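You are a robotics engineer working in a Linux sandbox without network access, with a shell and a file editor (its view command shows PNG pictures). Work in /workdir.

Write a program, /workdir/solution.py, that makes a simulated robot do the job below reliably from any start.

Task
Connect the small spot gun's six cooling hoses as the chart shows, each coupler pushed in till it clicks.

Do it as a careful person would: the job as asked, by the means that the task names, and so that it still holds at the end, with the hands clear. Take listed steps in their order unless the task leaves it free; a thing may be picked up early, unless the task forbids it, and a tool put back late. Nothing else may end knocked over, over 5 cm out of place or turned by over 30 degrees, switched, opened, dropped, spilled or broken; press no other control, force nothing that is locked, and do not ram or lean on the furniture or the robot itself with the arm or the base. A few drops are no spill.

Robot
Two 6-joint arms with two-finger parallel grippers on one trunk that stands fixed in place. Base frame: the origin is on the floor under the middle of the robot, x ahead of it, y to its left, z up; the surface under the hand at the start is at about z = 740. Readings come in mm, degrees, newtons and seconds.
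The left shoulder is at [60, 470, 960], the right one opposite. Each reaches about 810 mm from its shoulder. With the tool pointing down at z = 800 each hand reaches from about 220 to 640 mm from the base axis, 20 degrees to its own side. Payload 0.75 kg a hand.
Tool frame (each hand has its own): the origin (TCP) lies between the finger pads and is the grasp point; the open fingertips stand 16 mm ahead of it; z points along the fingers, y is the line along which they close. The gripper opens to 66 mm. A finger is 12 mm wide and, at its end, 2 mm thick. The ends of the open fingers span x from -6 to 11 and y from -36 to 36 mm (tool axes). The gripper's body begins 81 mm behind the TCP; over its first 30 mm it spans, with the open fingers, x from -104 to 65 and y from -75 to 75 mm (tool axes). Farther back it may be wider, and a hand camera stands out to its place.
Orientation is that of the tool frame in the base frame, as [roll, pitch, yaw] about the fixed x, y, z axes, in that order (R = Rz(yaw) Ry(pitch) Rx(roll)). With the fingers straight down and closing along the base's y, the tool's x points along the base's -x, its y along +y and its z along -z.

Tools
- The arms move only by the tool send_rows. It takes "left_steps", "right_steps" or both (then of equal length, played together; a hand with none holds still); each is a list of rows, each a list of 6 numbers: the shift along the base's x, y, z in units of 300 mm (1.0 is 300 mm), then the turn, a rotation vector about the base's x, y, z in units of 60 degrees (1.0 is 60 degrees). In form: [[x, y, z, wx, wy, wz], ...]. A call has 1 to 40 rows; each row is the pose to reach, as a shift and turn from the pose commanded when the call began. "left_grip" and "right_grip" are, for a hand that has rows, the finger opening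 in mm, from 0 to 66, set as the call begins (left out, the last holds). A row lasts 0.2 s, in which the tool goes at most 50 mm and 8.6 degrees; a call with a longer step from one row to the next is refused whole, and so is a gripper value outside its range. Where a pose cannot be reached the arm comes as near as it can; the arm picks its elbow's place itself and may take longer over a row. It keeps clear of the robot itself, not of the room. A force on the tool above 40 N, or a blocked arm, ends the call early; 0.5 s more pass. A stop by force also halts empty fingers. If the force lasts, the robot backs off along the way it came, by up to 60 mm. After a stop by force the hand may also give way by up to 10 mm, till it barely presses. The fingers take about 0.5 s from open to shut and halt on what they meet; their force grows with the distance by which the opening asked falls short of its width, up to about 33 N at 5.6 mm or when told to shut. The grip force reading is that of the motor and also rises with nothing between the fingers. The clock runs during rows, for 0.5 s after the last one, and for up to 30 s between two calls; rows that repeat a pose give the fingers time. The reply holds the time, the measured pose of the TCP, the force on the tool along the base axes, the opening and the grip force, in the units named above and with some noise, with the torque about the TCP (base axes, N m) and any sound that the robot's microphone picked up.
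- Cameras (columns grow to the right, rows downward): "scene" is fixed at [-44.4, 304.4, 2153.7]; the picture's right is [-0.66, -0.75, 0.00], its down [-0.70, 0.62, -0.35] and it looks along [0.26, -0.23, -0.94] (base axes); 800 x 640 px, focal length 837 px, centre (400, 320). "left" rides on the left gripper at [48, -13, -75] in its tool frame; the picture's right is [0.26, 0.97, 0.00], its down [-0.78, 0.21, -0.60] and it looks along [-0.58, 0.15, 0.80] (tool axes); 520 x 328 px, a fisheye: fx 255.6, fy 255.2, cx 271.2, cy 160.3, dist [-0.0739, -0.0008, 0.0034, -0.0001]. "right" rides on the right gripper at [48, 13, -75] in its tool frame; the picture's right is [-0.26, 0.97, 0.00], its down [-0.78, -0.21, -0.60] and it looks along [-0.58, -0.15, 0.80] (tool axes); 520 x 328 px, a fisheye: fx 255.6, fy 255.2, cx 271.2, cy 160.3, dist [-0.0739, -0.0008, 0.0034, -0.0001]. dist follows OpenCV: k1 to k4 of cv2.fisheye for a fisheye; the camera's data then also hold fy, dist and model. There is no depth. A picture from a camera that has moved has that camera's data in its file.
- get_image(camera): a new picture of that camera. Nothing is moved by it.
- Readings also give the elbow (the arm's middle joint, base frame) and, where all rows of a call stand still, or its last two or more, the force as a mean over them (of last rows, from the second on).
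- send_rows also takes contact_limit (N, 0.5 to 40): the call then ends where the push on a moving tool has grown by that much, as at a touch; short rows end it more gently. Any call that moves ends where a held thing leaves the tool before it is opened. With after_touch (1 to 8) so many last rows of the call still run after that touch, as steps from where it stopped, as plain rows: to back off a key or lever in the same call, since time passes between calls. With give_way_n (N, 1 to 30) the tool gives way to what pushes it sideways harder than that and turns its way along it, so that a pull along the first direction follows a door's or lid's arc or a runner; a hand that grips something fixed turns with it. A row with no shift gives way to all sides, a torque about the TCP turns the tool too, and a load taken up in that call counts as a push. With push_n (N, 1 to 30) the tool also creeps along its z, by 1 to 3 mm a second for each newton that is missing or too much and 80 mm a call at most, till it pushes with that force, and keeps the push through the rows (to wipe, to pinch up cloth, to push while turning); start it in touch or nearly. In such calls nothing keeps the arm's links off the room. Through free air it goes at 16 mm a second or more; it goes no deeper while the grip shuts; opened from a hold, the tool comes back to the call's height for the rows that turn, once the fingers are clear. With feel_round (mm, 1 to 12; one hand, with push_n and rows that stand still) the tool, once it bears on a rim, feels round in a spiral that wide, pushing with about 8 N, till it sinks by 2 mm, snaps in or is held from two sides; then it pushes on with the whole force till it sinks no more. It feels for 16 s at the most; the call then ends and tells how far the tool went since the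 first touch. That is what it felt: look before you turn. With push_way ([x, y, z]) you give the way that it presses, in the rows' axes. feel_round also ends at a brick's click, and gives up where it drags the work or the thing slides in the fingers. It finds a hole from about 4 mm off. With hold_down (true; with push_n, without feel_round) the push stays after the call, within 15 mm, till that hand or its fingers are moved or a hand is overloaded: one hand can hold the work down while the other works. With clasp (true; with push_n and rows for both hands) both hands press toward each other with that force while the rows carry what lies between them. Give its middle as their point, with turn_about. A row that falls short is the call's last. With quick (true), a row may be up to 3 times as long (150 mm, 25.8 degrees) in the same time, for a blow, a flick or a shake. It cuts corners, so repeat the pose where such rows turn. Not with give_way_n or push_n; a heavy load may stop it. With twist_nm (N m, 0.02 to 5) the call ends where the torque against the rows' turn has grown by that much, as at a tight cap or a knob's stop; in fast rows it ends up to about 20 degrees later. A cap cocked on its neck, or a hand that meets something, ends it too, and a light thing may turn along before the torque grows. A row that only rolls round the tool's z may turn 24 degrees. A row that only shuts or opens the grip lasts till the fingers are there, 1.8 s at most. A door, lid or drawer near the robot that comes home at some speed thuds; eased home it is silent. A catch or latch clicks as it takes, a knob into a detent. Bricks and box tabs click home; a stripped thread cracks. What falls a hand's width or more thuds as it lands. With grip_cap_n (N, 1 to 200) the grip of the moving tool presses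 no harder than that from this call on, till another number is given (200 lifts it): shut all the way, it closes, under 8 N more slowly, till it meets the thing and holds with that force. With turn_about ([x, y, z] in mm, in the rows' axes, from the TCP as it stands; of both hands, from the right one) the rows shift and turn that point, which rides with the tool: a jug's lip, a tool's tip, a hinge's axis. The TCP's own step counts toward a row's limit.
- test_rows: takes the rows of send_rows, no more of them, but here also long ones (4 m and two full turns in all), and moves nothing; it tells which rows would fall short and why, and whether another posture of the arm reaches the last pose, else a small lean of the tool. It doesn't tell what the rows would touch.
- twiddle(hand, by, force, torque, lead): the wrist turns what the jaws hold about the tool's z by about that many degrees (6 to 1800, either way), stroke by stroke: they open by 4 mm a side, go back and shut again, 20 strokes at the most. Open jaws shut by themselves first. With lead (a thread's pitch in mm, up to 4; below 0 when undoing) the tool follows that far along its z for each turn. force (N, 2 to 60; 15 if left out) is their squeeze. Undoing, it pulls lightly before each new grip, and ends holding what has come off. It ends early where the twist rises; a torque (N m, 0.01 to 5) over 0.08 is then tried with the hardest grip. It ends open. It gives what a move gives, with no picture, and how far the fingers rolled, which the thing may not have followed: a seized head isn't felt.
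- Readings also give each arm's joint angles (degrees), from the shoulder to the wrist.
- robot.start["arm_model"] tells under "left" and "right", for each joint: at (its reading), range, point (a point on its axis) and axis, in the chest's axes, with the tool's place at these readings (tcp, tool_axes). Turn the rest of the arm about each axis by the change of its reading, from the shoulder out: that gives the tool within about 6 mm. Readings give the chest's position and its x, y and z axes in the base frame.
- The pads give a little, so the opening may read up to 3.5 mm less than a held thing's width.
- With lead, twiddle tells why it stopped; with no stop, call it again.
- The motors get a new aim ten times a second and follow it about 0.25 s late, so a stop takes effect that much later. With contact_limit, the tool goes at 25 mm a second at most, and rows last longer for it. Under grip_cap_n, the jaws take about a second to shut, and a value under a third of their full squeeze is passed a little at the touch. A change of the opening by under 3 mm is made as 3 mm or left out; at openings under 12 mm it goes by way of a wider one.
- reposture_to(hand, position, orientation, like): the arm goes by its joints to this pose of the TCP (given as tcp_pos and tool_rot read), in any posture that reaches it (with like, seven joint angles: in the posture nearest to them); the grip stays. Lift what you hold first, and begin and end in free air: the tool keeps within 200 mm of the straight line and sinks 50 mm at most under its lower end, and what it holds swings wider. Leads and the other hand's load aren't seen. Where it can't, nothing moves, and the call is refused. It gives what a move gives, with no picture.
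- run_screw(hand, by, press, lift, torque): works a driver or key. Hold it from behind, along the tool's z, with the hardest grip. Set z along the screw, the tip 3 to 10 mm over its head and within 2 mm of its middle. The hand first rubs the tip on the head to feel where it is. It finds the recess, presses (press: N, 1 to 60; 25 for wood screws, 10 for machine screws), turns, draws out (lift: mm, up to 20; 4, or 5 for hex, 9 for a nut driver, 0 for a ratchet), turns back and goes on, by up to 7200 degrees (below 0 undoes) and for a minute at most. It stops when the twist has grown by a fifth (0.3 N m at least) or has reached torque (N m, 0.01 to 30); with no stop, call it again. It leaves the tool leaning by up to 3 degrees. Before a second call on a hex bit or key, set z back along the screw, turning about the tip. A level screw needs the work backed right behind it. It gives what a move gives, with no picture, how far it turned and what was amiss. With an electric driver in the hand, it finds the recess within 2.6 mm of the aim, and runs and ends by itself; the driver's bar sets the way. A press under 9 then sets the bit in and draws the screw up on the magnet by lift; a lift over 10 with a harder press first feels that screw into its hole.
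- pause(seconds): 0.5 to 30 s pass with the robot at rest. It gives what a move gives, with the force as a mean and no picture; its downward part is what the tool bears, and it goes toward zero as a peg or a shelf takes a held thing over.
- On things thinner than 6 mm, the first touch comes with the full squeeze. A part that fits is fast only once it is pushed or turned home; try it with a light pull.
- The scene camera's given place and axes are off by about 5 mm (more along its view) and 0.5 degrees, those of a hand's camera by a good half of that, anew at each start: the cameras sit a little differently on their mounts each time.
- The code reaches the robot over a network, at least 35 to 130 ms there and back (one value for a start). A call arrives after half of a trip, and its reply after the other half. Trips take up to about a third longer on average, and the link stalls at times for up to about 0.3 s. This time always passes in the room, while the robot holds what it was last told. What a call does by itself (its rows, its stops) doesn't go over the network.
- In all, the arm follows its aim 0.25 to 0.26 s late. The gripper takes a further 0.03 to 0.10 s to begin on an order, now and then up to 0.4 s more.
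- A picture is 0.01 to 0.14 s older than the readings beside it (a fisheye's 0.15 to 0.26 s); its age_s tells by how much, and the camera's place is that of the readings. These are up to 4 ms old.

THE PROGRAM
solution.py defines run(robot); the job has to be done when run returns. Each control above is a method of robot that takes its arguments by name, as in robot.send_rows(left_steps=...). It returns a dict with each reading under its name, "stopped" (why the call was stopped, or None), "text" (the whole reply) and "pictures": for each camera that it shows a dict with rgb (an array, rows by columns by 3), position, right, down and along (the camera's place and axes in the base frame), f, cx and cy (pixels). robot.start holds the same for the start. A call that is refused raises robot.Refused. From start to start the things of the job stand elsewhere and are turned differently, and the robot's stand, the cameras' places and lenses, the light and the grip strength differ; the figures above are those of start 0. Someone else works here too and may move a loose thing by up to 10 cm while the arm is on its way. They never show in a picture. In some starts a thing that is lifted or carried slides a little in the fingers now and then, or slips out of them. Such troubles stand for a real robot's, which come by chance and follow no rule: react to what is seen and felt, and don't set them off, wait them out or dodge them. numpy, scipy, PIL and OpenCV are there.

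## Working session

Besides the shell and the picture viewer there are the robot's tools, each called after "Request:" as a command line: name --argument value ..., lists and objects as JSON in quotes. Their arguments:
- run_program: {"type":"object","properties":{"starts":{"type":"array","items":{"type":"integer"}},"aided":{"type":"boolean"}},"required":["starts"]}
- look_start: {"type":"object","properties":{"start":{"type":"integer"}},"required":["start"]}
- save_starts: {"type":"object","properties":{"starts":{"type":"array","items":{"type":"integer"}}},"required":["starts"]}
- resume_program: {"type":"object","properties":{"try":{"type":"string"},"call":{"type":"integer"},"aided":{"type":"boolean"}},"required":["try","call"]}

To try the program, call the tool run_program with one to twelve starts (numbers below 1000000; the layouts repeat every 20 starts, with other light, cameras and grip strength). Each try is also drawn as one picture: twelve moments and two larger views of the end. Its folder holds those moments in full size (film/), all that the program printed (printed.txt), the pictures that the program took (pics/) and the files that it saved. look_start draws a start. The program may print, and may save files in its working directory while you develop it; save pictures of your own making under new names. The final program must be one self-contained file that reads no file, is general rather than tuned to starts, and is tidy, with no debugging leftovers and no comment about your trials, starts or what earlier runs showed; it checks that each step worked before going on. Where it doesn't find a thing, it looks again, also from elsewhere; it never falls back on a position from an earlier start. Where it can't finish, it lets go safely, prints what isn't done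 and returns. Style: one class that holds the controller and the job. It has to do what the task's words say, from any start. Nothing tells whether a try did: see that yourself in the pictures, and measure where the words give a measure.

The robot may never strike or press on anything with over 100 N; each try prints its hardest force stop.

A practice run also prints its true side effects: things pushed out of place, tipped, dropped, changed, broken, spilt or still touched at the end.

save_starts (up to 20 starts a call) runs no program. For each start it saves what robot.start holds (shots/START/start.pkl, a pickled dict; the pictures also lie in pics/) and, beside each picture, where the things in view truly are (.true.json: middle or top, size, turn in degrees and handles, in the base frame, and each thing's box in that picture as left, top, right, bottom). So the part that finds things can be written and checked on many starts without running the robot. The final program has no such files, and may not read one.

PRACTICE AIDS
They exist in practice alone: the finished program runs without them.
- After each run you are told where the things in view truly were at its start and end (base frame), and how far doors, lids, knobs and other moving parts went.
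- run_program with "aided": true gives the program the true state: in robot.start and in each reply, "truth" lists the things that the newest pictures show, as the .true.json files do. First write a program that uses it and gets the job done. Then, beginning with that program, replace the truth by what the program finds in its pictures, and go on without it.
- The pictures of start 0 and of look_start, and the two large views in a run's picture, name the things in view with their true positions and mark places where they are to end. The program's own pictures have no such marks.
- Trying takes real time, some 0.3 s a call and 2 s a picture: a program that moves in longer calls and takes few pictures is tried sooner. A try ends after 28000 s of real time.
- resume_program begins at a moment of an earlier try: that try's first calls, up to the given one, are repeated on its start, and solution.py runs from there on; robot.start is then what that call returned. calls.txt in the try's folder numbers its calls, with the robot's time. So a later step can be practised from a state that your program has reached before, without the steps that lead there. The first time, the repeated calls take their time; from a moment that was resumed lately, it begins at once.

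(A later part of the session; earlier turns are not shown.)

```bash
cd /workdir && sed -n 420,800p main.py
```

```text
    axis, side = heading(places[:, 2]), heading(places[:, 2] + 90)

    def mean(name, along, across):
        return np.mean([seen(pic, name, centre + s * axis + t * side) for s in along for t in across], 0)

    body = mean(colour, (-12, -4, 3), (-6, 0, 6)) - .3 * mean(colour, (-10, 0), (-12, 12))
    brass = (mean('brass', (11,), (-5, 0, 5)) + 2 * mean('brass', (19, 25), (-1.5, 1.5))) / 3
    neck = mean(colour, (-30, -35), (-2, 2)) - mean(colour, (-21, -19), (-2, 2))
    return np.minimum(.4 * body + .35 * brass + .25 * neck, 2 * np.minimum(body, brass))


def find_couplers(pic, colour, seated):
    """What looks like a lying coupler of that colour, apart from the seated ones."""
    spots = lattice(np.arange(130, 660, 2.5), np.arange(-620, 620, 2.5), [LYING_Z])
    spots = spots[seen(pic, colour, spots) > .5]
    around = np.vstack([radius * heading(np.arange(0, 360, 15)) for radius in (11, 22)])
    spots = spots[seen(pic, 'brass', spots[:, None] + around).max(1) > .35]
    for end in seated:
        spots = spots[norm(pixels(pic, spots) - pixels(pic, end.pose[:3, 3]), axis=1) > 7]
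    places = np.column_stack([np.repeat(spots[:, :2], 36, 0), np.tile(np.arange(0, 360, 10), len(spots))])
    scores, found = coupler_scores(pic, colour, places), []
    while len(found) < 9 - len(seated) and scores.max(initial=0) > .4:
        near = places[scores.argmax()] + lattice(span(2, .5), span(2, .5), span(9, 1.5))
        fine = coupler_scores(pic, colour, near)
        x, y, yaw = near[fine.argmax()]
        found.append(End(level_pose([x, y, LYING_Z], yaw), fine.max(), None))
        scores[norm(places[:, :2] - (x, y), axis=1) < 13] = 0
    return found


def hose_height(distance):
    """Height of a hose at that distance from a seated coupler."""
    k = min(max(distance, 0) / 170, 1)
    return SOCKET_Z - (SOCKET_Z - HOSE_Z) * k * k * (3 - 2 * k)


def follow(pic, colour, end):
    """The likeliest courses of a hose from one of its ends, as a tree of places; the last is the best at full length."""
    turns = np.array([-22, -13, -7, -3, 0, 3, 7, 13, 22])
    at, yaw = apply(end.pose, [-STUB * EX]), bearing(-end.pose[None, :3, 0])
    cost, bend = np.zeros(1), np.zeros(1)
    steps, earlier = [(at, yaw, cost, [0], [-1])], 0
    for length in range(TRACE_STEP, HOSE_LENGTH, TRACE_STEP):
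        z, count = hose_height(length if end.socket else np.inf), len(at)
        parent, change = np.repeat(np.arange(count), len(turns)), np.tile(turns, count)
        yaw = yaw[parent] + change
        at = at[parent] + heading(yaw) * np.sqrt(TRACE_STEP ** 2 - (z - at[0, 2]) ** 2)
        at[:, 2] = z
        cut = seen(pic, colour, at + np.array([-7, -2.2, 2.2, 7])[:, None, None] * heading(yaw + 90))
        ridge = (cut[1] + cut[2]) / 4 + np.maximum(cut[1] - cut[0], cut[2] - cut[3]) / 2
        misfit = 1 - np.maximum(ridge, .5 * seen(pic, 'over ' + colour, at))
        cost = cost[parent] + 2 * misfit ** 2 + (change / 16) ** 2 + ((change - bend[parent]) / 12) ** 2
        width = 900 if length < .6 * HOSE_LENGTH else 200 if length + TRACE_STEP < HOSE_LENGTH else 1
        alive = cheapest(np.column_stack([at[:, :2] / 1.5, yaw / 4]), cost)[:width]
        at, yaw, cost, bend = at[alive], yaw[alive], cost[alive], .6 * bend[parent[alive]] + .4 * change[alive]
        steps.append((at, yaw, cost, [length] * len(alive), earlier + parent[alive]))
        earlier += count
    at, yaw, cost, length, parent = map(np.concatenate, zip(*steps))
    return Trail(at, yaw, cost, length, parent, cheapest(np.column_stack([at[:, :2] / 4, length / 10]), cost))


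def cheapest(cells, costs):
    """The index of the cheapest item in each cell of a unit grid, in the order of their costs."""
    order = np.argsort(costs)
    return order[np.sort(np.unique(cells[order].astype(int) @ [1, 10 ** 4, 10 ** 8], return_index=True)[1])]


def course(trail, i):
    """The points that lead to a trail's i-th place."""
    chain = [i]
    while trail.parent[chain[-1]] >= 0:
        chain.append(trail.parent[chain[-1]])
    return trail.at[chain[::-1]]


def join(ahead, back, slack, kinked):
    """Cost and points of the best hose of about the right length in which the courses from two ends meet.

    A hose that rears up looks shorter than it is, and kinked.
    """
    def marks(trail, facing, reach):
        rows = trail.sparse if kinked else np.flatnonzero(abs(trail.length - HOSE_LENGTH / 2) <= reach)
        return rows, np.column_stack([trail.at[rows, :2] / 2.5, facing * 6 * (not kinked) * heading(trail.yaw[rows]),
                                      facing * (trail.length[rows] - HOSE_LENGTH / 2 + 15 * kinked) / slack])

    (i, asked), (j, offered) = marks(ahead, 1, TRACE_STEP / 2), marks(back, -1, 3 * slack + TRACE_STEP)
    gaps, nearest = KDTree(np.c_[offered, np.sqrt(back.cost[j])]).query(np.c_[asked, 0 * i], distance_upper_bound=12)
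    costs = ahead.cost[i] + gaps ** 2 + 18 * kinked
    best = costs.argmin()
    return costs[best], np.vstack([course(ahead, i[best]), course(back, j[nearest[best] % len(j)])[-2::-1]])


def possible_hoses(pic, colour, ends, plugged, known):
    """Hoses between any two ends or from one alone, best first: cost, the ends' numbers, and the hose.

    A hose is the likelier for lying or sitting where a known hose did, and for joining the sockets that it should.
    """
    trails, options = [follow(pic, colour, end) for end in ends], []
    for i, j in itertools.combinations_with_replacement(range(len(ends)), 2):
        if i == j:
            misfit, path = trails[i].cost[-1] + 6, course(trails[i], -1)
        else:
            slack = 5 + 6 * (bool(ends[i].socket) + bool(ends[j].socket))
            misfit, path = min(join(trails[i], trails[j], slack, False), join(trails[i], trails[j], 25, True),
                               key=itemgetter(0))
        if misfit < np.inf:
            joined = sorted({i, j})
            hose = hose_from(colour, [ends[k] for k in joined], path, misfit)
            stayed = any(norm(hose.shape - old.shape[::way], axis=1).max() < 18 for old in known for way in (1, -1))
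            settled = len(seats(hose)) == 2 and seats(hose) in map(seats, known)
            merit = (sum(30 * (ends[k].score - .4) for k in joined) + 5 * stayed + 15 * settled
                     - 14 * astray(hose, plugged))
            options.append((misfit - merit, joined, hose))
    DEBUG_TRACE(ends, sorted(options, key=itemgetter(0)))  #D
    return sorted(options, key=itemgetter(0))[:40]


def trace_hoses(pic, colour, gun, plugged, known):
    """The likeliest ways to read the picture as the hoses of that colour, best first: cost and hoses.

    A good reading accounts for all seated couplers and for all that has the colour, and for nothing twice.
    """
    seated = [End(socket_pose(gun, name) @ pose(SEATED * EX), 1, name) for name in plugged if COLOUR[name] == colour]
    options = possible_hoses(pic, colour, seated + find_couplers(pic, colour, seated), plugged, known)
    shapes = [hose.shape for *_, hose in options]
    spots = apply(gun, lattice(np.arange(TABLE_EDGE_X, 40, 4), np.arange(ROOM_END_Y, TABLE_EDGE_Y, 4), [HOSE_Z - SOCKET_Z]))
    spots = pixels(pic, spots[seen(pic, colour, spots) > .6])
    gaps = np.array([KDTree(pixels(pic, resample(shape, 200))).query(spots)[0] for shape in shapes] + [99 + spots[:, 0]])
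    marks = [resample(shape, 2 * LINKS)[:, :2] for shape in shapes]
    shared = np.array([(KDTree(resample(shape, 200)[:, :2]).query(marks)[0] < 4).sum(1) for shape in shapes])
    readings = []
    for count in range(len(CHART[colour]) + 1):
        for chosen in itertools.combinations(range(len(options)), count):
            used = [j for k in chosen for j in options[k][1]]
            if len(set(used)) == len(used):
                unexplained = gaps[[*chosen, -1]].min(0) > 6.5
                twice = sum(.5 * shared[pair] + 3 * excess(shared[pair], 24) for pair in itertools.combinations(chosen, 2))
                missing = 30 * (len(CHART[colour]) - count) + 100 * len(set(range(len(seated))) - set(used))
                hoses = [options[k][2]._replace(doubt=options[k][2].doubt + .3 * (gaps[k][unexplained] < 16).sum())
                         for k in chosen]
                readings.append((sum(options[k][0] for k in chosen) + .3 * unexplained.sum() + twice + missing, hoses))
    return sorted(readings, key=itemgetter(0))[:30]


def covers(pic, upper, lower):
    """How surely one hose lies across another (0 to 1): where they cross, the upper one keeps its colour."""
    def roughness(hose, other):
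        line = resample(hose.shape, 250)
        near = KDTree(resample(other.shape, 250)[:, :2]).query(line[1:, :2])[0] < 7
        lanes = line + np.array([-2, 0, 2])[:, None, None] * heading(bearing(np.gradient(line, axis=0)) + 90)
        colours = sample(pic['rgb'].astype(np.float32), pixels(pic, lanes))
        return norm(np.diff(colours, axis=1), axis=-1).mean(0)[near].sum()

    a, b = roughness(upper, lower), roughness(lower, upper)
    return np.clip(4 * (b - a) / (a + b + 1), 0, 1)


def occupied(pic, gun, name):
    """Whether a coupler is seen in that socket."""
    body = apply(socket_pose(gun, name), lattice((-26, -22, -18, -14), (-5, 0, 5), [0]))
    return seen(pic, COLOUR[name], body).mean() > .3


# The hand cameras' view

def register(scene, pic, centre, offset):
    """The offset from the scene picture's frame to a hand picture's around a point, and how well they match."""
    def patch(picture, middle, reach):
        spots = middle + lattice(span(reach, 2), span(reach, 2), [0])
        shown = in_picture(picture, pixels(picture, spots)) * (1 - seen(picture, 'dark', spots))
        maps = np.stack([seen(picture, name, spots) for name in ('red', 'blue', 'brass')] + [shown], -1)
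        return cv2.GaussianBlur(maps.reshape(reach + 1, reach + 1, 4).astype(np.float32), (0, 0), 1.3)

    def overlay(a, b):
        return cv2.matchTemplate(np.ascontiguousarray(a), np.ascontiguousarray(b), cv2.TM_CCORR)

    near, far = patch(pic, centre + offset, 84), patch(scene, centre, 60)
    bell = np.exp(-.5 * (span(60, 2) / 30) ** 2).astype(np.float32)
    weighted = far[..., :3] * np.outer(bell, bell)[..., None]
    match = 2 * overlay(near[..., :3], weighted) / (
        overlay((near[..., :3] ** 2).sum(-1), np.outer(bell, bell))
        + overlay(near[..., 3], (far[..., :3] * weighted).sum(-1)) + 15)
    shifts = lattice(span(24, 2), span(24, 2), [0])
    best = (match.ravel() - (norm(shifts, axis=1) / 60) ** 2).argmax()
    return offset + shifts[best], match.ravel()[best]


def roomier_side(pic, coupler):
    """The level direction from a lying coupler in which less is seen of other hoses."""
    level = level_pose(coupler[:3, 3], bearing(coupler[:3, 0]))
    flank = lattice(span(12, 3), np.arange(12, 24, 2), [0])
    left, right = (sum(seen(pic, colour, apply(level, side * flank)).sum() for colour in CHART) for side in (1, -1))
    return level[:3, 1] * (1 if left < right else -1)


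def coupler_surface(eye, targets, margin=0):
    """What of a coupler the rays from eye through the targets meet first (the coupler's frame)."""
    d = targets - eye
    a, b = np.maximum((d[:, 1:] ** 2).sum(1), 1e-12), d[:, 1:] @ eye[1:]
    forward = np.where(abs(d[:, 0]) < 1e-9, 1e-9, d[:, 0])
    nearest, met = np.full(len(d), np.inf), np.full(len(d), NOTHING)
    for start, stop, radius, surface in COUPLER:
        square = b * b - a * (eye[1:] @ eye[1:] - (radius + margin) ** 2)
        root = np.sqrt(np.maximum(square, 0))
        faces = np.array([start - margin - eye[0], stop + margin - eye[0]])[:, None] / forward
        enter, leave = np.maximum((-b - root) / a, faces.min(0)), np.minimum((-b + root) / a, faces.max(0))
        hit = (square > 0) & (enter < leave) & (enter < nearest)
        nearest[hit], met[hit] = enter[hit], surface
    return met


def radial(angle):
    return np.roll(heading(angle), 1, -1)


def flanks(eye, start, stop, radius):
    """Points on the two outlines of a cylinder along x, as seen from eye."""
    facing, spread = bearing(eye[1:]), np.degrees(np.arccos(min(radius / norm(eye[1:]), 1)))
    along = np.arange(start + 1, stop - .5, 1.5)[:, None] * EX
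    return np.vstack([along + radius * radial(facing + side * spread) for side in (-1, 1)])


def coupler_edges(eye, colour):
    sides = np.vstack([flanks(eye, *part[:3]) for part in COUPLER[1:]])
    rims = np.vstack([s * EX + radius * radial(np.linspace(0, 360, int(radius * 4.5), endpoint=False)) for s, radius in
                      ((-25, 4.5), (-25, 5.6), (-15, 5.6), (-15, 8.5), (7, 8.5), (14, 8.5), (28.5, 3.8))])
    points, along = np.vstack([sides, rims]), np.vstack([np.tile(EX, (len(sides), 1)), unit(np.cross(EX, rims))])
    across = unit(np.cross(along, points - eye))
    met = [coupler_surface(eye, points + k * across) for k in (-.9, -.15, .15, .9)]
    tint, brass = ((met[2] == surface) * 1 - (met[1] == surface) for surface in (TINT, BRASS))
    side = np.where(tint != 0, tint, brass)
    keep = (met[0] == met[1]) & (met[2] == met[3]) & (side != 0)
    return Edges(points[keep], along[keep], (across * side[:, None])[keep], np.where(tint != 0, colour, 'brass')[keep])


def hose_edges(eye, colour):
    points = flanks(eye, -14, 14, 4.1)
    return Edges(points, np.tile(EX, (len(points), 1)), points * [0, -1, -1], np.full(len(points), colour))


def finger_edges(opening):
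    rows = [((a + k * (b - a) + opening / 2 * EY) * mirror, unit(b - a) * mirror, np.multiply(out, mirror), 'light')
            for mirror in ([1, 1, 1], [1, -1, 1])
            for a, b, out, count in ((FINGER_TIP, FINGER_RIDGE, [1, 0, 1], 10), (FINGER_TIP, FINGER_HEEL, [0, -1, 1], 6),
                                     (FINGER_HEEL, FINGER_BACK, [-1, -1, 0], 10))
            for k in np.linspace(.15, .85, count)]
    return Edges(*map(np.array, zip(*rows)))


def socket_edges(name, plugged, reach):
    """Outlines of the labels and of the empty bores within reach of a socket, in that socket's frame."""
    rows = []
    for other, y in SOCKET_Y.items():
        centre = (y - SOCKET_Y[name]) * EY
        if norm(centre) <= reach:
            if other not in plugged:
                rows += [(centre + BORE_RADIUS * out, np.cross(EX, out), out, 'brass')
                         for out in radial(np.arange(0, 360, 18))]
            rows += [(centre + LABEL + side * half * out + k * run, run, -side * out, COLOUR[other])
                     for out, run, half, length in ((EY, EZ, 12, 8), (EZ, EY, 10, 10))
                     for side in (-1, 1) for k in np.linspace(-length, length, 7)]
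    return Edges(*map(np.array, zip(*rows)))


def edge_pixels(pic, T, edges):
    """Pixels of the edge points, and the normals there toward the brighter side."""
    uv = pixels(pic, apply(T, edges.points))
    normal = unit(pixels(pic, apply(T, edges.points + .1 * edges.along)) - uv)[:, ::-1] * [1, -1]
    side = ((pixels(pic, apply(T, edges.points + .1 * edges.brighter)) - uv) * normal).sum(1)
    return uv, normal * np.sign(side)[:, None]


def edge_rises(pic, edges, uv, normal, blur):
    """How much each edge's channel rises across it, with the edges at the pixels uv (..., edges, 2)."""
    rises = np.zeros(uv.shape[:-1], np.float32)
    for name in set(edges.channels):
        if (name, blur) not in pic:
            channel = pic['rgb'].astype(np.float32) @ np.float32(CHANNELS[name])
            pic[name, blur] = cv2.GaussianBlur(excess(channel, 0) if blur > 1 else channel, (0, 0), blur)
        these = edges.channels == name
        at, step = uv[..., these, :], max(blur, 1) * normal[these]
        rises[..., these] = sample(pic[name, blur], at + step) - sample(pic[name, blur], at - step)
    return rises * in_picture(pic, uv)


def search(pic, T, edges, doubt):
    """The pose near T, by random trials, at which the edges fit best; doubt is T's error along and about its axes."""
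    rng, moves = np.random.default_rng(0), np.zeros((1, 6))
    edges = Edges(*(part[::1 + len(part) // 110] for part in edges))
    normal = edge_pixels(pic, T, edges)[1]
    for spread, blur, count in ((1, 4, 4000), (.35, 2.5, 1500), (.15, 1.5, 1000)):
        moves = rng.choice(moves, count) + spread * rng.normal(size=(count, 6)) * doubt
        points = edges.points @ turn(moves[:, 3:]).transpose(0, 2, 1) + moves[:, None, :3]
        score = np.tanh(edge_rises(pic, edges, pixels(pic, apply(T, points)), normal, blur) / 40).sum(1)
        moves = moves[np.argsort(.3 * ((moves / doubt) ** 2).sum(1) - score)[:30]]
    return T @ pose(moves[0, :3], turn(moves[0, 3:]))


def fit(pic, guess, outline, doubt):
    """A thing's pose near the guess, its edges, and how well the picture bears out each of them (0 to 1)."""
    doubt = np.array(doubt, float)
    T = search(pic, guess, outline(guess), doubt)
    for reach in (4, 3, 2, 1.5, 1.5):
        edges = outline(T)
        uv, normal = edge_pixels(pic, T, edges)
        offsets = span(reach + .5, .25)
        rises = edge_rises(pic, edges, uv + offsets[:, None, None] * normal, normal, .7)
        peak = np.clip(rises.argmax(0), 1, len(offsets) - 2)
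        a, b, c = (rises[peak + k, np.arange(len(uv))] for k in (-1, 0, 1))
        found = offsets[peak] + .25 * np.clip((a - c) / np.minimum(2 * (a - 2 * b + c), -1e-3), -.5, .5)
        weight = np.clip((b - 6) / 14, 0, 1) * (peak == rises.argmax(0))
        nudged = (pixels(pic, apply(T @ pose(e[:3], turn(e[3:])), edges.points)) for e in .01 * np.eye(6))
        J = np.column_stack([((moved - uv) * normal).sum(1) / .01 for moved in nudged])
        off, step = np.r_[(inv(guess) @ T)[:3, 3], rotvec(inv(guess) @ T)], np.zeros(6)
        for scale in (reach, reach / 2, reach / 3, reach / 3):
            w = weight / (1 + ((found - J @ step) / scale) ** 2) ** 2
            step = np.linalg.solve(J.T @ (J * w[:, None]) + np.diag(doubt ** -2), J.T @ (w * found) - off / doubt ** 2)
        T = T @ pose(step[:3], turn(step[3:]))
    return T, edges, weight * (abs(found - J @ step) < .9)


def fit_thing(pic, guess, colour, on_hose, doubt):
    """Pose of a coupler or of a stretch of hose, and the share of its outline that is seen."""
    edges_from = hose_edges if on_hose else coupler_edges
    T, edges, support = fit(pic, guess, lambda T: edges_from(apply(inv(T), pic['position']), colour), doubt)
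    DEBUG_FIT(pic, T, edges, support)  #D
    return T, support.mean()


def fit_socket(pic, guess, name, plugged, coupler, doubt, reach=170):
    """Pose of a socket, seen past the held coupler (if any), and the number of edge points that bear it out."""
    edges = socket_edges(name, plugged, reach)

    def outline(T):
        shown = in_picture(pic, pixels(pic, apply(T, edges.points)))
        if coupler is not None:
            points = apply(inv(coupler) @ T, edges.points)
            shown &= coupler_surface(apply(inv(coupler), pic['position']), points, 1) == NOTHING
        return Edges(*(part[shown] for part in edges))

    T, used, support = fit(pic, guess, outline, doubt)
    DEBUG_FIT(pic, T, used, support)  #D
    return T, support.sum()


class HoseFitter:
    """Controls the arms and does the job."""

    def __init__(self, robot):
        self.robot, self.reading = robot, robot.start
        chest = np.array(robot.start['chest position'])
        self.shoulder = {hand: chest + robot.start['arm_model'][hand]['point'][1] for hand in HANDS}
        self.command = {hand: self.read_pose(hand) for hand in HANDS}
        self.side = {hand: np.zeros(6) for hand in HANDS}  # where each joint stands in its dead band, -1 to 1
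        self.skew = {hand: pose() for hand in HANDS}  # from the tool's axes as they are read to the true ones
        self.camera_shift = {hand: np.zeros(3) for hand in HANDS}  # in the tool's frame
        self.offset = {hand: np.zeros(3) for hand in HANDS}  # from the scene camera's frame to the hand's
        self.gun_offset, self.gun_skew = {}, {}  # offset and skew as last seen at the sockets
        self.gun = self.scene = None
        self.hoses, self.plugged, self.clicked = [], [], set()
        self.snapped = False
        self.failures, self.shifts = [], 0  # since the last coupler went in
        self.rng = np.random.default_rng(0)

    # Moving

    def read_pose(self, hand):
        angles = self.reading[hand + '_tool_rot']
        return pose(self.reading[hand + '_tcp_pos'], Rot.from_euler('xyz', angles, degrees=True).as_matrix())

    def tool(self, hand):
        return self.read_pose(hand) @ self.skew[hand]

    def joints(self, hand, tool):
        return joints_at(self.shoulder[hand], tool @ inv(self.skew[hand]))

    def sag(self, hand):
        """How far each joint's command lies ahead of the joint, friction apart."""
        lead = joints_at(self.shoulder[hand], self.command[hand]) - self.joints(hand, self.tool(hand))
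        return wrap(lead) - self.side[hand] * DEAD_BAND
```

```bash
cd /workdir && sed -n 800,1170p main.py
```

```text
    def send(self, hand, poses, opening=None, **options):
        """Commands the poses as rows; tells whether they all ran."""
        if opening is not None:
            options[hand + '_grip'] = opening
        for first in range(0, len(poses), 40):
            rows, origin = poses[first:first + 40], self.command[hand]
            steps = np.hstack([(rows - origin)[:, :3, 3] / 300, rotvec(rows @ inv(origin)) / 60])
            try:
                self.reading = self.robot.send_rows(**{hand + '_steps': steps.tolist()}, **options)
            except self.robot.Refused as refusal:
                print('REFUSED', refusal)  #D
                return False
            self.command[hand] = rows[-1]
            self.snapped |= 'snap' in self.reading['text']
            DEBUG_SEND(self, hand)  #D
            if self.reading['stopped'] or 'out of reach' in self.reading['text']:
                self.command[hand], self.side[hand] = self.read_pose(hand), np.zeros(6)
                return False
        return True

    def go(self, hand, *poses, opening=None, gain=1, stride=28):
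        """Moves the tool through the poses, leading each joint across the dead band of its friction."""
        start = previous = self.joints(hand, self.tool(hand))
        side, sag, aims = self.side[hand], self.sag(hand), []
        for q in self.joints(hand, route(self.shoulder[hand], [self.tool(hand), *poses], stride)):
            side = side + (np.sign(q - previous) - side) * np.minimum(abs(q - previous) / .1, 1)
            kept = np.exp(-(abs(q - start).max() / 30) ** 2)
            aims.append(start + gain * (q - start) + kept * sag + side * DEAD_BAND)
            previous = q
        self.side[hand] = side
        return self.send(hand, tool_at(self.shoulder[hand], np.array(aims + aims[-1:] * (1 + (len(aims) > 3)))), opening)

    def grip(self, hand, opening, **options):
        self.send(hand, np.array([self.command[hand]] * 2), opening, **options)
        return self.reading[hand + '_width']

    def press(self, hand, tool, held, sag, force):
        """Aims at that pose of the tool and pushes with that force along the axis of the held coupler."""
        shoulder, coupler, q = self.shoulder[hand], tool @ inv(held), self.joints(hand, tool)
        nudged = tool_at(shoulder, q + .01 * np.eye(6)) @ self.skew[hand] @ inv(held)
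        levers = (inv(coupler) @ nudged)[:, 0, 3] / np.radians(.01) / 1000
        self.side[hand] = np.sign(force) * np.tanh((self.joints(hand, coupler @ pose(3 * EX) @ held) - q) / .1)
        goal = tool_at(shoulder, q + sag + self.side[hand] * DEAD_BAND + np.degrees(force * levers / STIFFNESS))
        return self.send(hand, np.array([*route(shoulder, [self.command[hand], goal], 48 if force else 12), goal]))

    def parking(self, hand):
        return pose(self.shoulder[hand] * [1, 1.15, 1] + [140, 0, 90], np.diag([-1, 1, -1]))

    def park(self, hand):
        """Withdraws the hand. If a hose holds it back, it goes down again, opens wider and turns out of the hose."""
        low = self.tool(hand)
        for twist in (0, 25, -25, 0):
            if self.go(hand, raised(self.tool(hand), TRAVEL_Z), self.parking(hand)):
                break
            self.go(hand, low, pose(low[:3, 3], turn(twist * EZ) @ low[:3, :3]), opening=LOOK_OPENING)

    def let_go(self, hand):
        self.grip(hand, GRASP_OPENING - 1)
        self.go(hand, self.tool(hand) @ pose(-40 * EZ), stride=15)

    # Looking

    def picture(self, camera):
        pic = self.robot.get_image(camera=camera)['pictures'][camera]
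        if camera not in HANDS:
            return carried(pic, pose())
        return carried(pic, self.tool(camera) @ pose(self.camera_shift[camera]) @ inv(self.read_pose(camera)))

    def overview(self, camera):
        """A picture of the table and the gun, by the scene camera or from a hand that is held high."""
        if camera not in HANDS:
            return self.picture(camera)
        side = np.sign(self.shoulder[camera][1])
        self.go(camera, level_pose([225, 120 * side, 1110], -15 * side) @ holding(4), opening=14)
        self.grip(camera, 14)
        pic = self.picture(camera)
        self.park(camera)
        return pic

    def true_up(self, hand, name, socket):
        """Turns the tool's axes so that a socket that the hand has seen is square with the gun; returns that socket."""
        tool = self.tool(hand)
        fix = pose(tool[:3, 3], self.gun[:3, :3] @ socket[:3, :3].T) @ pose(-tool[:3, 3])
        self.skew[hand] = self.gun_skew[hand] = inv(self.read_pose(hand)) @ fix @ tool
        self.gun_offset[hand] = (fix @ socket - socket_pose(self.gun, name))[:3, 3]
        return fix @ socket

    def locate_gun(self):
        for camera in ('scene', 'scene', *HANDS):
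            gun, score = find_gun(self.overview(camera))
            print('gun', gun[:3, 3], bearing(gun[:3, 0]), score)  #D
            if score > .4:
                self.gun = gun
                return True
        return False

    def calibrate(self, hand):
        """Finds the camera's true place by the fingertips, seen against several backgrounds, and then the gun."""
        frames = []
        for name, least_share in zip('B1A' if hand == 'left' else 'CD6', (.8, .7, .55)):
            socket = socket_pose(self.gun, name)
            for back, up, tilt in ((190, 130, 0), (160, 85, 0), (95, 110, 20), (95, 35, 20)):
                self.go(hand, socket @ pose([-back, 0, up]) @ holding(tilt), opening=66)
                self.grip(hand, 66)
                pic, tool = self.picture(hand), self.tool(hand)
                frames.append(pic['rgb'])
            edges = finger_edges(self.reading[hand + '_width'])
            silhouette = dict(pic, rgb=np.maximum.reduce(frames))
            fingers, _, support = fit(silhouette, tool, lambda T: edges, [2.5, 2.5, 3.5, .01, .01, .01])
            DEBUG_FIT(silhouette, fingers, edges, support)  #D
            print(hand, 'fingers', apply(inv(tool), fingers[:3, 3]), support.mean().round(2))  #D
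            if support.mean() < least_share:
                continue
            self.camera_shift[hand] -= apply(inv(tool), fingers[:3, 3])
            pic['position'] += (tool - fingers)[:3, 3]
            found, count = fit_socket(pic, socket, name, self.plugged, None, [10, 10, 8, 3, 3, 4])
            print(hand, 'socket', (found - socket)[:3, 3], rotvec(found), count.round())  #D
            if count > 70:
                self.true_up(hand, name, found)
                self.offset[hand] = self.gun_offset[hand]
                return True
        return False

    def trace(self):
        """The hoses in the latest overview. A free end that may be another hose's counts as unseen."""
        found = []
        for colour in CHART:
            readings = trace_hoses(self.scene, colour, self.gun, self.plugged, self.hoses)
            least, hoses = readings[0]
            for hose in hoses:
                seat, end = hose.ends
                rivals = [other for cost, others in readings if cost < least + 6 for other in others
                          if seat.socket and other.ends[0].socket == seat.socket]
                if any(norm(other.shape[-1] - hose.shape[-1]) > 15 for other in rivals):
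                    end = end._replace(score=0)
                found.append(hose._replace(ends=[seat, end]))
            DEBUG_READINGS(found, colour, readings)  #D
        return found

    def survey(self):
        """Checks the sockets and finds the hoses with the scene camera."""
        self.scene = self.overview('scene')
        blank_gun(self.scene, self.gun)
        self.plugged = [name for name in self.plugged if occupied(self.scene, self.gun, name)]
        self.clicked &= set(self.plugged)
        self.hoses = self.trace()

    def look_again(self, hand):
        """Seeks the unfinished hoses from elsewhere, with that hand's camera."""
        self.skew[hand] = self.gun_skew[hand]
        pic = self.overview(hand)
        gun, score = find_gun(pic)
        print('  lookout', hand, (gun - self.gun)[:3, 3], round(score, 2))  #D
        self.scene = carried(pic, self.gun @ inv(gun) if score > .35 else pose(-self.gun_offset[hand]))
        blank_gun(self.scene, self.gun)
        finished = [hose for hose in self.hoses if seats(hose) in map(set, PAIRS)]
        self.hoses = finished + [hose for hose in self.trace() if not any(seats(hose) & seats(f) for f in finished)]

    # Planning

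    def posture(self, hand, tools):
        """The joint angles that will bring the tool to these poses."""
        return joints_at(self.shoulder[hand], tools @ inv(self.gun_skew[hand]))

    def clearances(self, tools):
        """How clear the gripper stays of the gun with its seated couplers, and of the deck, on its way to these poses."""
        hover = hovering(tools)
        points = np.concatenate([gripper_points(tools, GRASP_OPENING), gripper_points(hover, LOOK_OPENING),
                                 gripper_points(pose(35 * EZ) @ hover, LOOK_OPENING)], -2)
        seats = [((-55, 0), (SOCKET_Y[name] - 8, SOCKET_Y[name] + 8), (-8, 8)) for name in self.plugged]
        return (box_distance(apply(inv(self.gun), points), GUN_BOXES + seats).min(-1),
                box_distance(abs(points + np.mean(list(self.offset.values()), 0)), DECK_BOXES).min(-1))

    def pick_costs(self, tools, crowd):
        """What it costs each hand to come down to these poses."""
        gun, deck = self.clearances(tools)
        costs = excess(12, gun) + 10 * excess(2, gun) + .6 * excess(10, deck) + 10 * excess(0, deck)
        fingers = gripper_points(tools, GRASP_OPENING - 3)[..., :45, :]
        gaps = crowd.query(fingers, distance_upper_bound=10)[0].reshape(costs.shape + (5, 9)).min(-1)
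        costs = costs + np.minimum(excess(9, gaps) / 6, 1) @ [16, 7, 3, 3, 3]
        high = raised(hovering(tools), TRAVEL_Z)
        costs = np.stack([costs + np.maximum(strain(self.posture(hand, tools)), strain(self.posture(hand, high)))
                          for hand in HANDS], -1)
        return costs + self.misgivings(tools[..., :2, 3] + FINGER_TIP[2] * tools[..., :2, 2])

    def misgivings(self, places):
        """What it costs each hand to try again where a plan has failed."""
        return sum((norm(places - place[:2], axis=-1) < 24)[..., None] * [22 if other == hand else 12 for other in HANDS]
                   for hand, place in self.failures)

    def grip_costs(self, grips):
        """Upright grips are preferred; after failures, chance varies the choice."""
        tilts, leans, _ = np.transpose(grips)
        return .1 * abs(tilts - 20) + .01 * leans ** 2 + self.rng.random(len(grips)) * 4 * min(len(self.failures), 3)

    def approach(self, name, roll):
        """Poses of a coupler above and before its socket, and pressed home."""
        places = [[-TIP - 24, 0, CARRY_Z - SOCKET_Z], [-TIP - 24, 0, 14], [SEATED + 8, 0, 0]]
        return socket_pose(self.gun, name) @ pose(places) @ rolled(roll)

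    def arrival(self, hand, name, tilt):
        """Cost and roll of a hand's best way to work at a socket; rolling toward its shoulder lengthens its reach."""
        outward = 1 if hand == 'left' else -1
        hemmed = any(SOCKET_Y[other] - SOCKET_Y[name] == 36 * outward for other in self.plugged)
        rolls = np.array([0, 8, 16] + [24] * (not hemmed)) * -outward
        q = self.posture(hand, np.array([self.approach(name, roll) for roll in rolls]) @ holding(tilt))
        costs = strain(q).max(1) + .3 * excess(52, q[:, -1, 2]) + (.3 if hemmed else .12) * abs(rolls)
        return costs.min(), rolls[costs.argmin()]

    def plug_costs(self, couplers, yaws, name, grips, crowd):
        """What it costs to plug lying couplers into a socket, by coupler, grip and hand; yaws are their windings."""
        tools = taking(couplers, grips)
        coiled = np.stack([abs(tool_yaw(self.shoulder[hand], tools) - yaws[..., None]) > 180 for hand in HANDS], -1)
        arrivals = [[self.arrival(hand, name, grip[0])[0] for hand in HANDS] for grip in grips]
        return self.pick_costs(tools, crowd) + 45 * coiled + self.grip_costs(grips)[:, None] + arrivals

    def outlook(self, shapes, seat, name, crowd):
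        """How hard the last end of each foreseen shape will be to plug, allowing for errors of foresight."""
        errors = np.array([[14, 14, 10], [-14, 14, -10], [14, -14, -10], [-14, -14, 10]])
        yaws = winding(shapes, seat, name)[:, None] + errors[:, 2]
        couplers = level_pose(shapes[:, None, -1] + errors * [1, 1, 0], yaws)
        costs = self.plug_costs(couplers, yaws, name, [(20, lean, 0) for lean in (0, -18, 18)], crowd)
        return 25 * np.log1p(costs.min((2, 3)) / 25).mean(1)

    def overhang(self, shapes, margin):
        """How far these shapes come within that margin of the table's edges, or of the end of the room on the right."""
        x, y, _ = np.moveaxis(apply(inv(self.gun), shapes), -1, 0)
        return sum(excess(margin, room.min(-1)) for room in (x - TABLE_EDGE_X, TABLE_EDGE_Y - y, y - ROOM_END_Y))

    def hangs(self, hose):
        """Whether a hose's last end has gone over an edge."""
        return self.overhang(hose.shape[-5:], 0) > 5 + 20 * bool(hose.ends[1].score)

    def burial(self, shapes, pairs, allowed):
        """By how much more than is allowed each point lies within the loops between these pairs of sockets."""
        points = apply(inv(self.gun), shapes)
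        return reduce(np.maximum, (loop_depth(pair, points) - allowed for pair in pairs), 0 * points[..., 0])

    def disorder(self, shapes, error=0):
        """Cost of shapes, foreseen with that error, that near an edge, are sharply bent, or end among finished loops."""
        finished = [pair for pair in PAIRS if set(pair) <= set(self.plugged)]
        risk = .3 * self.overhang(shapes, 20 + error) + 3 * self.overhang(shapes[:, [0, -1]], 12 + error)
        return (np.minimum(risk, 150) + 15 * excess((np.radians(np.diff(link_yaws(shapes))) ** 2).sum(1), 1)
                + .6 * np.minimum(self.burial(shapes[:, -1], finished, -15), 70))

    def grasp(self, hand, hose, thing, on_hose, grip, crowd, height=CARRY_Z):
        """How to take a thing, draw it clear of the gun and of a hose that covers its tip, and lift it."""
        covered = not on_hose and crowd.query(apply(thing, [18 * EX, TIP * EX]))[0].min() < 9
        x, back = apply(inv(self.gun), thing[:3, 3])[0], pose(-35 * covered * EX)
        leaning = thing @ rolled(grip[1])
        way_out = [leaning @ pose(10 * EZ), pose(-excess(x, -45) * EX + 12 * EZ) @ leaning @ back,
                   raised(pose(-excess(x, -70) * EX) @ thing @ back, height)]
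        return Grasp(hand, hose.colour, leaning, on_hose, holding(*grip, on_hose), np.array(way_out), None)

    def plug_plans(self, hose, name, crowd):
        """Plans that plug a hose's last end into that socket, the cheapest first.

        A first end should leave the second easy to plug, and should rather pull the hose than push it into a heap.
        """
        other, end = hose.ends
        yaw = winding(hose.shape, other.socket, name)
        costs = self.plug_costs(end.pose, np.array(yaw), name, PLUG_GRIPS, crowd)
        costs += 150 * excess(.6, end.score) + 25 * (not other.score) + 4 * excess(hose.doubt, 22)
        if not other.socket:
            out = self.grasp(None, hose, end.pose, False, PLUG_GRIPS[0], crowd).way_out[-1]
            places = [end.pose, out, *socket_pose(self.gun, name) @ pose([(SEATED - 38) * EX, SEATED * EX])]
            ways = np.array([[[*T[:2, 3], spin]] for T, spin in zip(places, (0, 0, -yaw, -yaw))])
            shapes = dragged(hose, [LINKS], ways, False)[:, ::-1]
            costs += (np.minimum(self.outlook(shapes, name, PARTNER[name], crowd), 25) + self.disorder(shapes)
                      + .5 * excess(290, norm((places[-1] - other.pose)[:2, 3])))
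        for g, h in zip(*ranked(costs)):
            grasp = self.grasp(HANDS[h], hose, end.pose, False, PLUG_GRIPS[g], crowd)
            yield Plan(costs[g, h], grasp, name, self.arrival(HANDS[h], name, PLUG_GRIPS[g][0])[1])

    def moving_costs(self, tools, goals, turns, crowd):
        """What it costs each hand to go on from these poses of the tool and to lay down at the goals, after these turns."""
        spins = np.stack([tool_yaw(self.shoulder[hand], goals) - tool_yaw(self.shoulder[hand], tools) for hand in HANDS], -1)
        return .5 * self.pick_costs(goals, crowd) + 200 * (abs(spins - turns[..., None]) > 90)

    def clearing_plans(self, hose, others, crowd):
        """Plans that draw a loose hose's last end toward the robot, out of the way of the loops to come."""
        other, end = hose.ends
        spots = apply(self.gun, lattice(np.arange(-255, -180, 10), np.arange(-510, 301, 15), [LYING_Z - SOCKET_Z]))
        side, away = np.sign((end.pose - other.pose)[1, 3]), spots - other.pose[:3, 3]
        pulls = norm(away, axis=1) * np.sign(side * away[:, 1]) - HOSE_LENGTH - 2 * STUB
        spots, away, pulls = (values[abs(pulls - 70) < 85] for values in (spots, away, pulls))
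        if not len(spots):
            return
        yaws = (bearing(away) + 90 * side) / 2
        turns = wrap(yaws - bearing(end.pose[:3, 0]))[:, None]
        ways = np.array([np.tile(end.pose[:3, 3] * [1, 1, 0], (len(spots), 1)), np.hstack([spots[:, :2], turns])])
        shapes = dragged(hose, [LINKS] * len(spots), ways, True)
        before, after = (self.burial(line, PAIRS, 15).mean(-1) for line in (hose.shape, shapes))
        beside = sum((KDTree(resample(near.shape, 100)).query(shapes)[0] < 14).sum(1) * (1 + (near.colour == hose.colour))
                     for near in others)
        results = 1.5 * after + 200 * (after > .85 * before) + .5 * beside + .05 * abs(pulls - 15) + self.disorder(shapes)
        tools = taking(end.pose, SHIFT_GRIPS)
        goals = level_pose(spots, yaws)[:, None] @ [holding(tilt, 0, flip) for tilt, _, flip in SHIFT_GRIPS]
        costs = (self.pick_costs(tools, crowd) + self.grip_costs(SHIFT_GRIPS)[:, None] + 150 * excess(.6, end.score)
                 + 2 * self.moving_costs(tools, goals, turns, crowd) + results[:, None, None])
        for i, g, h in zip(*ranked(costs)):
            grasp = self.grasp(HANDS[h], hose, end.pose, False, SHIFT_GRIPS[g], crowd)
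            yield Plan(costs[i, g, h], grasp, None, level_pose(spots[i], yaws[i]))

    def handholds(self, hose, crowd):
        """Where a hose can be taken: its nodes, their poses, the tool's poses by grip, and the costs by grip and hand."""
        end = hose.ends[1]
        things = np.array([*level_pose(hose.shape[2:-2], bearing(hose.shape[3:-1] - hose.shape[1:-3])), end.pose])
        tools = np.array([*taking(things[:-1], SHIFT_GRIPS, True), taking(end.pose, SHIFT_GRIPS)])
        unsure = 200 * ((self.overhang(things[:, None, :3, 3], 0) > 3) | (things[:, 2, 3] > LYING_Z + 2))
        unsure[-1] += 60 * (end.score < .4)
        costs = self.pick_costs(tools, crowd) + self.grip_costs(SHIFT_GRIPS)[:, None] + unsure[:, None, None]
        return np.r_[2:LINKS - 1, LINKS], things, tools, costs

    def shift_plans(self, hose, name, crowd, trials=1200):
        """Plans that take a hose somewhere and lay it so that its last end can be plugged, the cheapest first.

        Held between its ends, it is dragged low, so that they don't spring away.
        """
        seat, end = hose.ends[0].socket, hose.ends[1]
        nodes, things, tools, picks = self.handholds(hose, crowd)
        odds = np.exp((picks.min() - picks) / 8 + (picks.min(1, keepdims=True) - picks) / 3)
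        odds[-1] *= 4
        p, g, h = np.unravel_index(self.rng.choice(odds.size, trials, p=odds.ravel() / odds.sum()), odds.shape)

        start, moves, on_hose = things[p, :3, 3], self.rng.normal(size=(trials, 3)) * [70, 80, 30], nodes[p] < LINKS
        goal, root = start + moves * [1, 1, 0], hose.shape[0]
        moves[:, 2] += wrap(bearing(goal - root) - bearing(start - root)) * (1 + bool(seat))
        goals = level_pose(goal, bearing(things[p, :3, 0]) + moves[:, 2])
        laying = goals @ np.array([holding(tilt, 0, flip) for tilt, _, flip in SHIFT_GRIPS])[g]
        heights = np.where(on_hose, DRAG_Z, CARRY_Z)
        paths = np.linspace(start, goal, 8) * [1, 1, 0] + heights[:, None] * EZ
        taut = excess(norm(goal - root, axis=1), nodes[p] * HOSE_LENGTH / LINKS) * bool(seat)
        costs = (picks[p, g, h] + self.moving_costs(tools[p, g], laying, moves[:, 2], crowd)[np.arange(trials), h]
                 + 2 * taut + 40 * (crowd.query(paths)[0].min(0) < 14) + .03 * norm(moves, axis=1))

        good = np.argsort(costs)[:trials // 2]
        start, near_gun = start[good] * [1, 1, 0], excess(apply(inv(self.gun), start[good])[:, :1], -70)
        shapes = dragged(hose, nodes[p[good]], np.array([start, start - near_gun * EX, start + moves[good]]), True)
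        moved = norm(shapes[:, -1] - hose.shape[-1], axis=1)
        costs = (costs[good] + self.outlook(shapes, seat, name, crowd) + self.disorder(shapes, 35 * on_hose[good])
                 + .02 * moved + excess(50, moved) * (.3 + 2 * excess(.6, end.score)))
        for i, cost in zip(good[np.argsort(costs)], np.sort(costs)[:20]):
            grasp = self.grasp(HANDS[h[i]], hose, things[p[i]], on_hose[i], SHIFT_GRIPS[g[i]], crowd, heights[i])
            yield Plan(cost, grasp, None, goals[i])

    def extraction(self, hand, hose, onward=()):
        """Cost and grasp of pulling out a hose's first end, lifting it and leading it through further poses."""
        end = hose.ends[0]
        cost, roll = self.arrival(hand, end.socket, 20)
        way_out = np.array([*self.approach(end.socket, roll)[1::-1], *onward])
        return (cost + self.misgivings(end.pose[:2, 3]) * np.ones(2))[HANDS.index(hand)], Grasp(
            hand, hose.colour, end.pose @ rolled(roll), False, holding(20), way_out, end.socket)

    def unplug_plans(self, hose, crowd):
        """Plans that pull out a hose's first end and lay it down.

        It is laid so far off that a free second end is drawn along, or to its own side of a seated one, where it
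        won't spring away.
        """
        end, other = hose.ends
        spots = apply(self.gun, lattice(np.arange(-230, -100, 40), np.arange(-480, 301, 30), [LYING_Z - SOCKET_Z]))
        away, side = (spots - other.pose[:3, 3])[:, :2], np.sign((end.pose - other.pose)[1, 3])
        if other.socket:
            goals, misses = level_pose(spots, 70 * side), 2 * norm(away - (-125, 295 * side), axis=1)
        else:
            goals, misses = level_pose(spots, bearing(away).clip(-50, 50)), abs(norm(away, axis=1) - 1.25 * HOSE_LENGTH)
        layings = self.pick_costs(goals @ holding(20), crowd) + .15 * misses[:, None] + 8 * self.rng.random((len(spots), 2))
        efforts, grasps = zip(*(self.extraction(hand, hose) for hand in HANDS))
        costs = .5 * layings + efforts + 20 * bool(other.score)
```

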